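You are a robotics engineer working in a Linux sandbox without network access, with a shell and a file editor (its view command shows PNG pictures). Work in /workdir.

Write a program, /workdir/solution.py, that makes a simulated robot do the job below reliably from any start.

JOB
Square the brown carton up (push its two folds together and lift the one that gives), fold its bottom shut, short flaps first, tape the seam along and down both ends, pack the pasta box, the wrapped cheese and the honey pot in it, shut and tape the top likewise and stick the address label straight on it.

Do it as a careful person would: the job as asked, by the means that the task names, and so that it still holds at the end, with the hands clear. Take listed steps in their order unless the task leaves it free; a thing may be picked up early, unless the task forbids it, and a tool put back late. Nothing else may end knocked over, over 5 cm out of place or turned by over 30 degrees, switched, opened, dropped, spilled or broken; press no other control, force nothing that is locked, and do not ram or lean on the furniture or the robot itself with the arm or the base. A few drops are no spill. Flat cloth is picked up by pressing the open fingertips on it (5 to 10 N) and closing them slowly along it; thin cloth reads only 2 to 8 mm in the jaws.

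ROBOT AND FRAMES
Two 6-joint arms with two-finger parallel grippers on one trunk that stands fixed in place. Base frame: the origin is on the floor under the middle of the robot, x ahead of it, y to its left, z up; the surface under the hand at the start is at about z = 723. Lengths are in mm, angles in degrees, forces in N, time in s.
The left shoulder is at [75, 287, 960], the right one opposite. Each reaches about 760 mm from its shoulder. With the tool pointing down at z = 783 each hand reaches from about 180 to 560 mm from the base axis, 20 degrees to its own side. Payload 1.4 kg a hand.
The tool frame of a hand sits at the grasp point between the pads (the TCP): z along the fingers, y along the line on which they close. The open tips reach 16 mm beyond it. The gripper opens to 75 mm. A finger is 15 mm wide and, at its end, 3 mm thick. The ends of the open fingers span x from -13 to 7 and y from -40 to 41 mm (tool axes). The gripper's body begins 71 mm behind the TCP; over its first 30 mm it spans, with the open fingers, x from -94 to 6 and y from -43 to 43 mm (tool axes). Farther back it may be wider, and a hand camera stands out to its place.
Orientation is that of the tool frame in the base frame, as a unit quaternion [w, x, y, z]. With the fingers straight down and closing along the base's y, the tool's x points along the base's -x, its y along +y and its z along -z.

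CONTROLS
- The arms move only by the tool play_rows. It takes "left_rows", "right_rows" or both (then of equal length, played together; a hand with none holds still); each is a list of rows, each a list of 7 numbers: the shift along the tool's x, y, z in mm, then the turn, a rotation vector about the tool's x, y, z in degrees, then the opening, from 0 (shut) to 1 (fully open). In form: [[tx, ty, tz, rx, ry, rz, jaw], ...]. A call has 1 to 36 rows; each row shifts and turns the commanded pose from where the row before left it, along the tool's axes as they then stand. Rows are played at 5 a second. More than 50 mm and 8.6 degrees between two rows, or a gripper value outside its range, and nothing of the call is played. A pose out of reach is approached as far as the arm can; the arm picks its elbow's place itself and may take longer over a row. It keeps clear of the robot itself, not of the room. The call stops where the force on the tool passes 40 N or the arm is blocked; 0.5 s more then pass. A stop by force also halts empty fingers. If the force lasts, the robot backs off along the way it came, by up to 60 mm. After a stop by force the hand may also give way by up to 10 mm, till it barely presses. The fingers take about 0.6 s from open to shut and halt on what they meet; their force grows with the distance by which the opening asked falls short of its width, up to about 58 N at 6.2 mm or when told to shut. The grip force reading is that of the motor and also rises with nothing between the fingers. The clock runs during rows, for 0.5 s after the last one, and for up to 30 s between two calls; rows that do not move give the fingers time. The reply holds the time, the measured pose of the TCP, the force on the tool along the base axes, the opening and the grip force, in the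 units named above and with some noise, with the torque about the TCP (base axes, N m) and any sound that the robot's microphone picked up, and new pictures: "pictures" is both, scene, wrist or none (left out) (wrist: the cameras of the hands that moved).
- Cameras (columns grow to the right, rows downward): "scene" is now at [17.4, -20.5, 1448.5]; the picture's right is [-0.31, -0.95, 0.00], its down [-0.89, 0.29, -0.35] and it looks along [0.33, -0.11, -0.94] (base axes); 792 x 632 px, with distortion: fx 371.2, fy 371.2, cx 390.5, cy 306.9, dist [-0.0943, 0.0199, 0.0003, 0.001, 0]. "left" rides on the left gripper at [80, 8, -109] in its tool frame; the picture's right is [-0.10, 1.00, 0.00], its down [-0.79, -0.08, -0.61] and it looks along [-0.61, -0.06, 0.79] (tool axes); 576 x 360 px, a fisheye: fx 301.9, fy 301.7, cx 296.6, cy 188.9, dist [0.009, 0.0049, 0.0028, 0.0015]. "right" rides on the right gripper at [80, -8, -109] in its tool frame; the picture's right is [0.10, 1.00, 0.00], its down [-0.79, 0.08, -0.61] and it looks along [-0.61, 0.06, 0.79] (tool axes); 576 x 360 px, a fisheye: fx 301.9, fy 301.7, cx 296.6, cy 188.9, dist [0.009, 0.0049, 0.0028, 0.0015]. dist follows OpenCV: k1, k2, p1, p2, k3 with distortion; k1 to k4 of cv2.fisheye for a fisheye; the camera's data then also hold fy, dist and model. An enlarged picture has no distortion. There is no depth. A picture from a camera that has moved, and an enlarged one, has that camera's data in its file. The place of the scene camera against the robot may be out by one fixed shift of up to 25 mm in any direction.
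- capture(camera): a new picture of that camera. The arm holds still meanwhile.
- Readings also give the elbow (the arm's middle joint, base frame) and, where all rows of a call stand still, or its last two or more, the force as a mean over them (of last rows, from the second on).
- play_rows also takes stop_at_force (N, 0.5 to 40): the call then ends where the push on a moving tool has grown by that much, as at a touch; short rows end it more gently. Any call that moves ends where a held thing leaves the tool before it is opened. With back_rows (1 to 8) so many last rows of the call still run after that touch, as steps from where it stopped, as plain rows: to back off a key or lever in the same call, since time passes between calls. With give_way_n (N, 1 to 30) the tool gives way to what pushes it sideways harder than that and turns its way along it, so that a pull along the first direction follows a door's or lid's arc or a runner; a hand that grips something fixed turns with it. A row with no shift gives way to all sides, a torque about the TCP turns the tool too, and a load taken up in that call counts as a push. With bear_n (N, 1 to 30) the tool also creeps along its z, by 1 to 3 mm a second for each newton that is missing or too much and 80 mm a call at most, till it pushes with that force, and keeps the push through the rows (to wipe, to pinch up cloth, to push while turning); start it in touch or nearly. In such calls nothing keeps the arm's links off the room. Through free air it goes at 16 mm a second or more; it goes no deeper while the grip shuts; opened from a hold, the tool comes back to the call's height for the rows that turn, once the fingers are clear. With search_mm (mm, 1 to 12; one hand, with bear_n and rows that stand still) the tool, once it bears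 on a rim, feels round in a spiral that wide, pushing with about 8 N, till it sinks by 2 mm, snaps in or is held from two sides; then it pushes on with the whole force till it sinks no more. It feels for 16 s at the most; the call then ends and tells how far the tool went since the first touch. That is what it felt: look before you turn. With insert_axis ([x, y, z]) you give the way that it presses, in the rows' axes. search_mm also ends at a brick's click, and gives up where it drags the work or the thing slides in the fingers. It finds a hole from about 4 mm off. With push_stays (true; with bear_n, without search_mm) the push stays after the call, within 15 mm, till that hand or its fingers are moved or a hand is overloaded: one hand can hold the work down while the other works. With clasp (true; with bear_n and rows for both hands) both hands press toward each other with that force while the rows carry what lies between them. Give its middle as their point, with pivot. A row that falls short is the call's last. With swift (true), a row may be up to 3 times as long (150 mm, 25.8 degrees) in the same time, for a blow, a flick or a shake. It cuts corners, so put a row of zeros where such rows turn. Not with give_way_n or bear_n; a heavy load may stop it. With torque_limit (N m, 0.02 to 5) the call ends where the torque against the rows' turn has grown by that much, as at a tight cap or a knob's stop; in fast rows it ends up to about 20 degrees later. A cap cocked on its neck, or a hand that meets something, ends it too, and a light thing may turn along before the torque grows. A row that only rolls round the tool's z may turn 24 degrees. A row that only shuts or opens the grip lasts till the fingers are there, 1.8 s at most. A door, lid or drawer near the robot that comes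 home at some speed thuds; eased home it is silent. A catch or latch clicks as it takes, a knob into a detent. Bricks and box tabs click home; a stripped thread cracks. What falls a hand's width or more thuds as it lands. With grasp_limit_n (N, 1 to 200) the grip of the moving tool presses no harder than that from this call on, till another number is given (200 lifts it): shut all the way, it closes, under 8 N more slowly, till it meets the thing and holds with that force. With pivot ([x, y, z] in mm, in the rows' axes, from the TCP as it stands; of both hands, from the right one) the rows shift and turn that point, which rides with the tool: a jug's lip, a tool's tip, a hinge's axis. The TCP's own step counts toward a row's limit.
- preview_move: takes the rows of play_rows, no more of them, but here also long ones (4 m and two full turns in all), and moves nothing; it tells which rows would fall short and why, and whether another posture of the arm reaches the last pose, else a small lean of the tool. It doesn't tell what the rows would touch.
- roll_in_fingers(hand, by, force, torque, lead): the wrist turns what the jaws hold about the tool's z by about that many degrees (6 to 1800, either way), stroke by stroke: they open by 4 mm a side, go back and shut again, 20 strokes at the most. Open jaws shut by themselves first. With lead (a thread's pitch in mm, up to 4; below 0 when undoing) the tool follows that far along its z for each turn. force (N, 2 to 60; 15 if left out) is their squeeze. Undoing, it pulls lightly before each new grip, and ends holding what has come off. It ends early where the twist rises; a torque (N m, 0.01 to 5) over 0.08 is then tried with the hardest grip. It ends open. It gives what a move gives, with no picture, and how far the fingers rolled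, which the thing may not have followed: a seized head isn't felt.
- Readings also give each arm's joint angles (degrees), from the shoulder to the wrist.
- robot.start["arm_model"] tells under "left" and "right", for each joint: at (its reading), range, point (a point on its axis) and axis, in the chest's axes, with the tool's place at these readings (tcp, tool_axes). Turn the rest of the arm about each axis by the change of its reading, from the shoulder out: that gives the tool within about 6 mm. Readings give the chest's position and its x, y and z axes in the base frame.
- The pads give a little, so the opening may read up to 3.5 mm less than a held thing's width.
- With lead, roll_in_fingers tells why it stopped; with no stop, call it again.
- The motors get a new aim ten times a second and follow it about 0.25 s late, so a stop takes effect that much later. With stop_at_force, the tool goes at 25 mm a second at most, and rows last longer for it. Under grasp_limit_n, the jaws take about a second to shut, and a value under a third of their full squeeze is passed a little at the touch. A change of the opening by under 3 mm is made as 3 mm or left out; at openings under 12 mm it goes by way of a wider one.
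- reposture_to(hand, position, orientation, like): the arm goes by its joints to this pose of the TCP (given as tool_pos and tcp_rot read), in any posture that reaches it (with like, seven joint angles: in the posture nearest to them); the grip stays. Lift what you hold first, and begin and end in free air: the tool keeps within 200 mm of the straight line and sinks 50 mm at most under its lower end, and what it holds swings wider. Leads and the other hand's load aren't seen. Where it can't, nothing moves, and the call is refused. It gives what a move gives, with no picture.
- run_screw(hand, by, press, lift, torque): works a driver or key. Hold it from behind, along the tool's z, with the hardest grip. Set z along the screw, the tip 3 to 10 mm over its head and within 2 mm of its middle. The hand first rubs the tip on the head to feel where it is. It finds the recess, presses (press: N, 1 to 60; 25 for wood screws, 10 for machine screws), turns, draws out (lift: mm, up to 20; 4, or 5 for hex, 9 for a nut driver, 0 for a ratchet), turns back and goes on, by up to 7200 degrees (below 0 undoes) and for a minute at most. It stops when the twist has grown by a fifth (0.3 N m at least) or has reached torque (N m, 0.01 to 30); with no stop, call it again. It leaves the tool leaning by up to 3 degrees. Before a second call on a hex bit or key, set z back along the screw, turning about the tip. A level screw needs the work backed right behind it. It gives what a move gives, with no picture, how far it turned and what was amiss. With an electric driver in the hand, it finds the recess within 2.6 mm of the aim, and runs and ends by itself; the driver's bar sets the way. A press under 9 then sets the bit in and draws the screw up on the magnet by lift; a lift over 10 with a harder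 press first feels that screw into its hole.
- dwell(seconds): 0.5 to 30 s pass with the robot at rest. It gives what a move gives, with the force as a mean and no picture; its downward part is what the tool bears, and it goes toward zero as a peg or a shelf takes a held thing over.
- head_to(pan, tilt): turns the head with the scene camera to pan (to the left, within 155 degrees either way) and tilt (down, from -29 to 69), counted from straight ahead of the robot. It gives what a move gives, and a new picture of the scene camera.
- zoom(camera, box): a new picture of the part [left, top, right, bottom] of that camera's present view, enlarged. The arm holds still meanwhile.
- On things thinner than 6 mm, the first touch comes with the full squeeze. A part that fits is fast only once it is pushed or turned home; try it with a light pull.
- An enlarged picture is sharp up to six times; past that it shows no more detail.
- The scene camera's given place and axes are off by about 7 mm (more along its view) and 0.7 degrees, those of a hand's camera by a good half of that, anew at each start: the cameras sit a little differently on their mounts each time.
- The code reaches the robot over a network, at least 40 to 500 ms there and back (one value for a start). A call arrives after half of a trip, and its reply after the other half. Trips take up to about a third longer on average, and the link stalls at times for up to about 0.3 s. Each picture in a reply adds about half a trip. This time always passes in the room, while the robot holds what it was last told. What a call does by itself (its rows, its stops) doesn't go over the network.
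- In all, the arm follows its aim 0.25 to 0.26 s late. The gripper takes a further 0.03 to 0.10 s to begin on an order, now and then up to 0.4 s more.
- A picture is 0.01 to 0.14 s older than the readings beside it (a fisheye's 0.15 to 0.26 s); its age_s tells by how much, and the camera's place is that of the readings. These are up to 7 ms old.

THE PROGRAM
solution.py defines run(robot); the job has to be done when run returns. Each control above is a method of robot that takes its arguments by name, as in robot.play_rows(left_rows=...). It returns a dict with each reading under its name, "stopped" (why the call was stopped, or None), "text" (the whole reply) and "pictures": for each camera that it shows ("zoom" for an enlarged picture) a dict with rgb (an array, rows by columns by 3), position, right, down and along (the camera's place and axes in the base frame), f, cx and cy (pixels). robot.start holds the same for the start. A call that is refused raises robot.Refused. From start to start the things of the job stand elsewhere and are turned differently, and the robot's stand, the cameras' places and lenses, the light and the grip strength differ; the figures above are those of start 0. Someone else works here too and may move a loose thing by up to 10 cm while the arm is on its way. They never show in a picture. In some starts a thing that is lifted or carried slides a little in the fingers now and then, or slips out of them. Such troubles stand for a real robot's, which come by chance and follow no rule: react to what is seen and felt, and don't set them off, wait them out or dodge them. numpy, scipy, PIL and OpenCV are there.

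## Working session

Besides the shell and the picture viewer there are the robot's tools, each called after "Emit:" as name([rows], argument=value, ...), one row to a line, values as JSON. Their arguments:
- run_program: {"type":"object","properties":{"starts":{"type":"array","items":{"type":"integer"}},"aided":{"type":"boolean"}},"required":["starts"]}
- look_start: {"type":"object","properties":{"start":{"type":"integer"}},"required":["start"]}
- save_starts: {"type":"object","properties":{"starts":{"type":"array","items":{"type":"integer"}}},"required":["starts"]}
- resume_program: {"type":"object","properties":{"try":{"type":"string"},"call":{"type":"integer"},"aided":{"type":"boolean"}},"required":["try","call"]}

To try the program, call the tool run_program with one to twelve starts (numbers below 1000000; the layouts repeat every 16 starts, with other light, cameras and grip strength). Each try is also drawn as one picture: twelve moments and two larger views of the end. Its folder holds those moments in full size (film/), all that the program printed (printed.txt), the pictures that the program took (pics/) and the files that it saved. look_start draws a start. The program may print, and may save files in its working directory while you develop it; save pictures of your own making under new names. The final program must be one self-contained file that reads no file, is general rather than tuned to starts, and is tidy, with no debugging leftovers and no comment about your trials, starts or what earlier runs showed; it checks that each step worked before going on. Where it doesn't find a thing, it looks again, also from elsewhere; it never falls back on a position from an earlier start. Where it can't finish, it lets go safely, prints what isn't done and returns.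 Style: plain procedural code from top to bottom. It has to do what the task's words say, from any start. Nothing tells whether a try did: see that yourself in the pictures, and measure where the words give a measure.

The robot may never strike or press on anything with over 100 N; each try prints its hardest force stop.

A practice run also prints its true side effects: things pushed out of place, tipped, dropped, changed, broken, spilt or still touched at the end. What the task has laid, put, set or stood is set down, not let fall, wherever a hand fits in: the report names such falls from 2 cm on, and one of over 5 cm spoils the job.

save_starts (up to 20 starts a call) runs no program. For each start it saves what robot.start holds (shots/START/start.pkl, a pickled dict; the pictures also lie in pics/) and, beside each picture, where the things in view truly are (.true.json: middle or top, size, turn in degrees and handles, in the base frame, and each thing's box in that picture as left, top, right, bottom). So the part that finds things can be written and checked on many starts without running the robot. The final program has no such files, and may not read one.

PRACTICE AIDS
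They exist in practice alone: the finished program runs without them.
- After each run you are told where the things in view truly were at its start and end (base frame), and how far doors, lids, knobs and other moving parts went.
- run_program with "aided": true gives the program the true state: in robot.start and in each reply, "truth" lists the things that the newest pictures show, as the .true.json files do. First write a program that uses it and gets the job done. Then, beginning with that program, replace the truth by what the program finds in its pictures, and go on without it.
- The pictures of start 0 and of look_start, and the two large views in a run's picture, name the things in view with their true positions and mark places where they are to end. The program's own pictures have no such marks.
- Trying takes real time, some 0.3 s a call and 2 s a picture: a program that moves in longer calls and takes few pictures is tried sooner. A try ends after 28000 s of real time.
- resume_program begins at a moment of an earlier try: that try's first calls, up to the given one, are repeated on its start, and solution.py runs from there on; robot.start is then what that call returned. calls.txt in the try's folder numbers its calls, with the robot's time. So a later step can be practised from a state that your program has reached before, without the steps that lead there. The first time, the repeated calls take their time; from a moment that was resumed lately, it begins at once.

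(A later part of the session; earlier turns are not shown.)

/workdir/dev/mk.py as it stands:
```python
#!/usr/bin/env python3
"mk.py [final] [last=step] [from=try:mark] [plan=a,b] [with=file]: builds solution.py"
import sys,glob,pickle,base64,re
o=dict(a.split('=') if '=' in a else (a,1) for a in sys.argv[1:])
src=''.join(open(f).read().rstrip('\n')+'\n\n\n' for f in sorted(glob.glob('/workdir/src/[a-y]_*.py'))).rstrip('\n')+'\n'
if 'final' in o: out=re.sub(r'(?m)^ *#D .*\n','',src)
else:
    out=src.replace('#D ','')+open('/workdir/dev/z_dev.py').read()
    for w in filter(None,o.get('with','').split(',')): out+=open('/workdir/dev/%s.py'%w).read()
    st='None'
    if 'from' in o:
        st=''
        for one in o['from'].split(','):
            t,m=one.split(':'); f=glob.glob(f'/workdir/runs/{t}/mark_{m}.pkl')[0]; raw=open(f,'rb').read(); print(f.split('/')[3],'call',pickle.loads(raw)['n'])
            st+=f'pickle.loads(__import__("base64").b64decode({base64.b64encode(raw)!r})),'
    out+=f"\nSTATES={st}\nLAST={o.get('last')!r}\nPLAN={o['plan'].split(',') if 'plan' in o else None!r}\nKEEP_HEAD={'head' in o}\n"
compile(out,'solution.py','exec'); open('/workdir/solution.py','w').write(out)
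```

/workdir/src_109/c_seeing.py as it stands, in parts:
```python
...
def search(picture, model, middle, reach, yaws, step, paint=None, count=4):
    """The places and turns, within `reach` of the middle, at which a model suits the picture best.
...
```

```bash
cd /workdir && grep -h -c "MARK pack" runs/*/log.txt | awk '{s+=$1} END {print "packs",s}'; grep -H -E "held thing left|lost its hold|slipped out|slid too far" runs/0[89]*/log.txt runs/1*/log.txt | cut -c1-150; sed -n '/MARK turn_over/,/MARK pack/p' runs/109_start67/log.txt | cut -c1-200 | grep -B8 "TEXT 478"
```

```text
packs 49
runs/094_start9/log.txt:  TEXT 113 stopped in row 6 (left hand): the held thing left the tool; the commanded pose is now the measured one
runs/098_start9/log.txt:  TEXT 114 stopped in row 5 (left hand): the held thing left the tool; the commanded pose is now the measured one
runs/101_start6/log.txt:  TEXT 325 stopped in row 11 (left hand): the held thing left the tool; the commanded pose is now the measured one
runs/101_start7/log.txt:  TEXT 323 stopped in row 5 (left hand): the held thing left the tool; the commanded pose is now the measured one
runs/101_start7/log.txt:FAILED turn_over 324 the left hand has lost its hold
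runs/102_start12/log.txt:  TEXT 578 stopped in row 4 (right hand): the held thing left the tool; the commanded pose is now the measured one
runs/102_start12/log.txt:RETRY tape_seam 579 the right hand has lost its hold
runs/102_start12/log.txt:Trouble while tape_top: the right hand has lost its hold.
runs/102_start27/log.txt:  TEXT 717 stopped in row 14 (right hand): the held thing left the tool; the commanded pose is now the measured one
runs/102_start27/log.txt:RETRY tape_seam 718 the right hand has lost its hold
runs/102_start27/log.txt:Trouble while tape_bottom: the right hand has lost its hold.
runs/104_start32/log.txt:RETRY tape_seam 475 the tape gun has slid too far in the fingers
runs/104_start32/log.txt:Trouble while tape_bottom: the tape gun has slid too far in the fingers.
runs/104_start32/log.txt:  TEXT 758 stopped in row 6 (left hand): the held thing left the tool; the commanded pose is now the measured one
runs/104_start32/log.txt:RETRY pack 759 the left hand has lost its hold
runs/104_start32/log.txt:Trouble while pack: the left hand has lost its hold.
runs/104_start32/log.txt:  TEXT 924 stopped in row 7 (right hand): the held thing left the tool; the commanded pose is now the measured one
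runs/104_start32/log.txt:RETRY tape_seam 925 the right hand has lost its hold
runs/104_start32/log.txt:Trouble while tape_top: the right hand has lost its hold.
runs/104_start38/log.txt:  TEXT 274 heard: thud | stopped in row 8 (right hand): the held thing left the tool; the commanded pose is now the measured 
runs/104_start38/log.txt:RETRY tape_seam 275 the right hand has lost its hold
runs/104_start38/log.txt:Trouble while tape_bottom: the right hand has lost its hold.
runs/104_start44/log.txt:RETRY tape_seam 192 the tape gun has slid too far in the fingers
runs/104_start44/log.txt:Trouble while tape_bottom: the tape gun has slid too far in the fingers.
runs/109_start67/log.txt:  TEXT 478 heard: thud | stopped in row 14 (right hand): the held thing left the tool; the commanded pose is now the measured
runs/109_start67/log.txt:RETRY pack 479 the right hand has lost its hold
runs/109_start67/log.txt:Trouble while pack: the right hand has lost its hold.
  grasp honey pot 0 46 0 15.3
  saw honey p 0 [ 409. -394.] 0 err [-6. -4.] -0 0.66 0.62 50
     shift [2.  2.4 0. ]
  saw honey p 0 [ 408. -395.] 0 err [-7. -5.] -0 0.61 0.51 50
     shift [0.7 2.2 0. ]
  down [-0. -0. -2.]
  grip #474 51.4 [ 1. -1. -1.] 16.6 | [421.  30. 776.] yaw 15 wall 88 B 90 90 90 90 T -2 -1 -29 -26
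  held lifted #477 in hand [ 7.  6. 15.] model [11.  0.  9.] tilt 0 [-1. -0. -1.] 51.4 ('true', ([-117., -402.,   54.]), -7, 0)
  TEXT 478 heard: thud | stopped in row 14 (right hand): the held thing left the tool; the commanded pose is now the measured one
```

```bash
cd /workdir && for r in 102_start12:579 102_start27:718 104_start32:759 104_start32:925 104_start38:275; do d=${r%:*}; n=${r#*:}; echo "== $r"; grep -B4 -A6 "RETRY [a-z_]* $n " runs/$d/log.txt | cut -c1-150 | grep -v "^Trouble"; done; python3 - <<'E'
import cv2,glob,numpy as np,re
ims=[]
for d,n in (('102_start12',579),('102_start27',718),('104_start32',759),('104_start32',925),('104_start38',275),('109_start67',479)):
    fs=sorted(f for f in glob.glob(f'/workdir/runs/{d}/s*_fail.jpg') if n<=int(re.search(r'/s(\d+)_',f)[1])<n+6)
    ims.append(cv2.resize(cv2.imread(fs[0]),(520,416)) if fs else np.zeros((416,520,3),np.uint8))
cv2.imwrite('/workdir/pics/m.png',np.vstack([np.hstack(ims[:3]),np.hstack(ims[3:])]))
E
```

```text
== 102_start12:579
  wall #568 11 -4.0 18 read [66. 24. -0.] true [73. 89. 14.] rip 15 1 | [426.  27. 776.] yaw 14 88 B 90 90 90 90 T 98 90 90 90
  inhand -9.0 0.06 21.3 ('true', ([44.3, -0.9, -4.6]), ([-68.9,  16.6,  63. ]))
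  wall #577 14 -42.0 18 read [ 76.  -2. -58.] true [133.  54. -47.] rip 15 1 | [426.  27. 776.] yaw 14 88 B 90 90 90 90 T 98 90 90 90
  TEXT 578 stopped in row 4 (right hand): the held thing left the tool; the commanded pose is now the measured one
RETRY tape_seam 579 the right hand has lost its hold
  fail #580 | [426.  27. 776.] yaw 14 wall 88 B 90 90 90 90 T 98 90 90 90
  carton #587 [428.  26. 776.] yaw 14 sh -1 [92. 92. 90. 90.] 0.67 0.67 c1.00 | [426.  27. 776.] yaw 14 wall 88 B 90 90 90 90 T 98 88 53 53
  tape -6 -5 -9 -10 -25 -26 -25 -24 -18 -13 -11 3 -1 1 1 -0 1 -1 1 4 15 14 11 13
  saw tape gu 3 [ 544. -248.] 0 err [ -39. -523.] 38 0.17 0.28 118
RETRY tape_seam 597 the tape gun is not to be seen
== 102_start27:718
  saw tape gu 0 [ 305. -258.] 4 err [-5. -5.] -0 0.74 0.60 76
     shift [-1.7 -1.6  0. ]
  inhand 2.8 0.34 21.8 ('true', ([ 30.5,   1.9, -21. ]), ([-80.7,  18.9,  46.6]))
  TEXT 717 stopped in row 14 (right hand): the held thing left the tool; the commanded pose is now the measured one
RETRY tape_seam 718 the right hand has lost its hold
  fail #719 | [514.  50. 854.] yaw 14 wall 90 B 103 100 91 91 T -0 -0 1 1
  carton #725 [513.  46. 855.] yaw 14 sh 0 [92. 92. 90. 90.] 0.72 0.72 c1.00 | [514.  50. 854.] yaw 14 wall 90 B 103 100 91 91 T -0 -0 1 1
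  tape 38 38 39 38 37 39 39 39 39 39 39 39 1 1 0 -1 -1 -1 -0 -1 -0 -1 -0 -2
  saw tape gu 1 [ 311. -327.] 16 err [-3. -3.] -1 0.82 0.83 118
  saw tape gu 0 [ 309. -327.] 16 err [-5. -3.] -1 0.68 0.64 77
== 104_start32:759
  TEXT 755 the left forearm leant on something, up to 28 N
  down [ 1.  0. -1.]
  grip #757 52.4 [-0. -0. -2.] 7.7 | [403. -20. 776.] yaw 10 wall 90 B 99 90 90 90 T 1 -1 -23 -27
  TEXT 758 stopped in row 6 (left hand): the held thing left the tool; the commanded pose is now the measured one
RETRY pack 759 the left hand has lost its hold
  fail #760 | [403. -20. 776.] yaw 10 wall 90 B 99 90 90 90 T 1 -1 -23 -27
  carton #766 [408. -22. 776.] yaw 9 sh -0 [ -2.  -1. -22. -31.] 0.78 0.78 c1.00 | [403. -20. 776.] yaw 10 wall 90 B 99 90 90 90 T 1 -1 -23 -27
  carton #767 [408. -22. 776.] yaw 10 sh -0 [ -2.  -1. -23. -30.] 0.78 0.78 c1.00 | [403. -20. 776.] yaw 10 wall 90 B 99 90 90 90 T 1 -1 -23 -27
  inside wrapped cheese [-14.9 -12.7 -43. ] 0.7 0.44 0.02 82 ('true', ([-121.,  201.,  -36.]), 14, 0)
  saw wrapped 1 [254. 156.] 24 err [ 4. -1.] 0 0.53 0.74 82
== 104_start32:925
  saw tape gu 0 [ 272. -439.] 0 err [ 5. -3.] 1 0.59 0.75 80
     shift [-1.4 -0.2  0. ]
  inhand 1.0 0.57 21.8 ('true', ([ 38.2,   2.3, -25.7]), ([-81.3,  16.4,  47. ]))
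  TEXT 924 stopped in row 7 (right hand): the held thing left the tool; the commanded pose is now the measured one
RETRY tape_seam 925 the right hand has lost its hold
  fail #926 | [403. -20. 776.] yaw 10 wall 90 B 90 90 90 90 T 99 88 53 52
  carton #932 [407. -21. 776.] yaw 10 sh 0 [87. 96. 54. 50.] 0.76 0.76 c1.00 | [403. -20. 776.] yaw 10 wall 90 B 90 90 90 90 T 99 88 53 52
  saw tape gu 1 [ 281. -459.] 5 err [ 5. -2.] 1 0.85 0.76 118
  saw tape gu 0 [ 280. -460.] 5 err [ 4. -3.] 1 0.60 0.83 76
     shift [-1.1 -0.1  0. ]
== 104_start38:275
  cut #266 44 read [-117.    5.  -34.] true [-138.   10.  -45.] rip 18 0 | [518.  48. 854.] yaw 13 90 B 98 100 91 91 T 3 -0 -0 2
  TEXT 267 heard: snap
  cut #268 38 read [-118.    6.  -34.] true [-138.   10.  -43.] rip 18 1 | [518.  48. 854.] yaw 13 90 B 98 100 91 91 T 3 -0 -0 2
  TEXT 274 heard: thud | stopped in row 8 (right hand): the held thing left the tool; the commanded pose is now the measured one
RETRY tape_seam 275 the right hand has lost its hold
  fail #276 | [511.  58. 854.] yaw 13 wall 90 B 98 100 91 91 T 3 0 2 1
  carton #282 [516.  66. 855.] yaw 8 sh -0 [92. 92. 90. 90.] 0.68 0.68 c1.00 | [511.  58. 854.] yaw 13 wall 90 B 98 100 91 91 T 3 0 2 1
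  tape 43 44 44 44 43 44 44 44 44 44 40 40 45 45 43 42 41 42 31 -1 -2 -0 -1 -0
  saw tape gu 3 [ 312. -186.] 5 err [ 4. -1.] -24 0.28 0.43 118
RETRY tape_seam 292 the tape gun is not to be seen
```

View /workdir/pics/m.png

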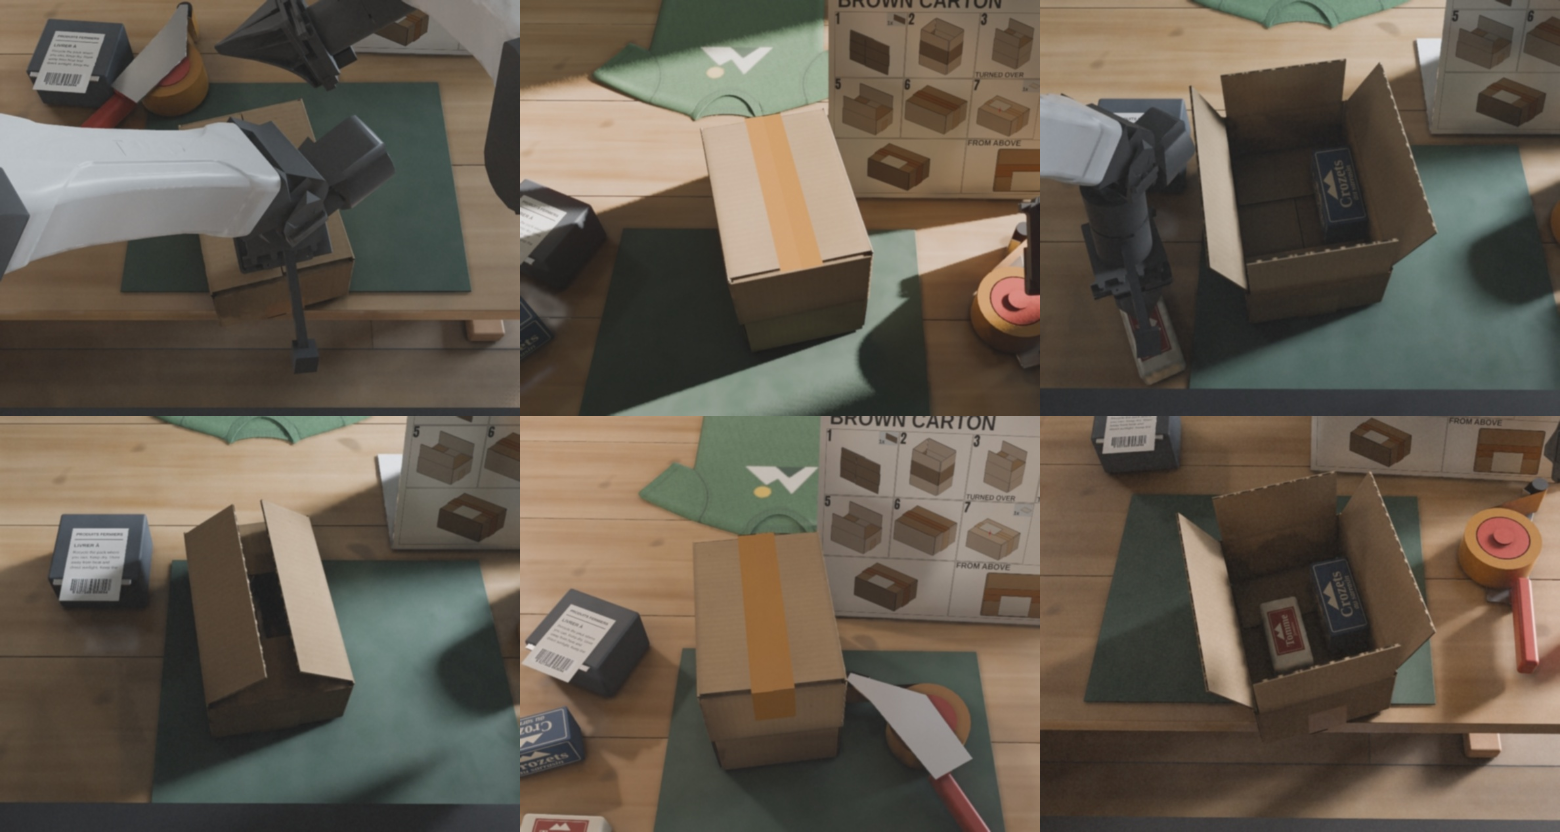

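```bash
cd /workdir && python3 dev/mk.py final && wc solution.py && grep -n -i -E "#D|truth|debug|start[0-9]|open\(|pickle|imwrite|trial" solution.py | head; awk 'length>150' solution.py | wc -l
```

```text
  2513  16128 122114 solution.py
650:        trials = dice.normal(size=(starts, len(guess)))
651:        trials *= (1, dice.random(trials.shape) < 0.3, 0.05, 0.03)[stage]
652:        trials[0] = 0
654:            weights = clear * np.exp(-0.5 * ((offsets - (trials @ gain.T)[..., None]) / blur) ** 2)
656:            best = (weights.sum(1) - ((trials + found) ** 2).sum(1)).argmax()
658:            trials = np.linalg.solve(firmness, ((weights * targets) @ gain / blur ** 2 - 2 * found)[..., None])[..., 0]
659:        found = found + trials[best]
1373:def crack_open(hold):
1408:        outcome = crack_open(hold)
1463:def reopen(angle):
8
```

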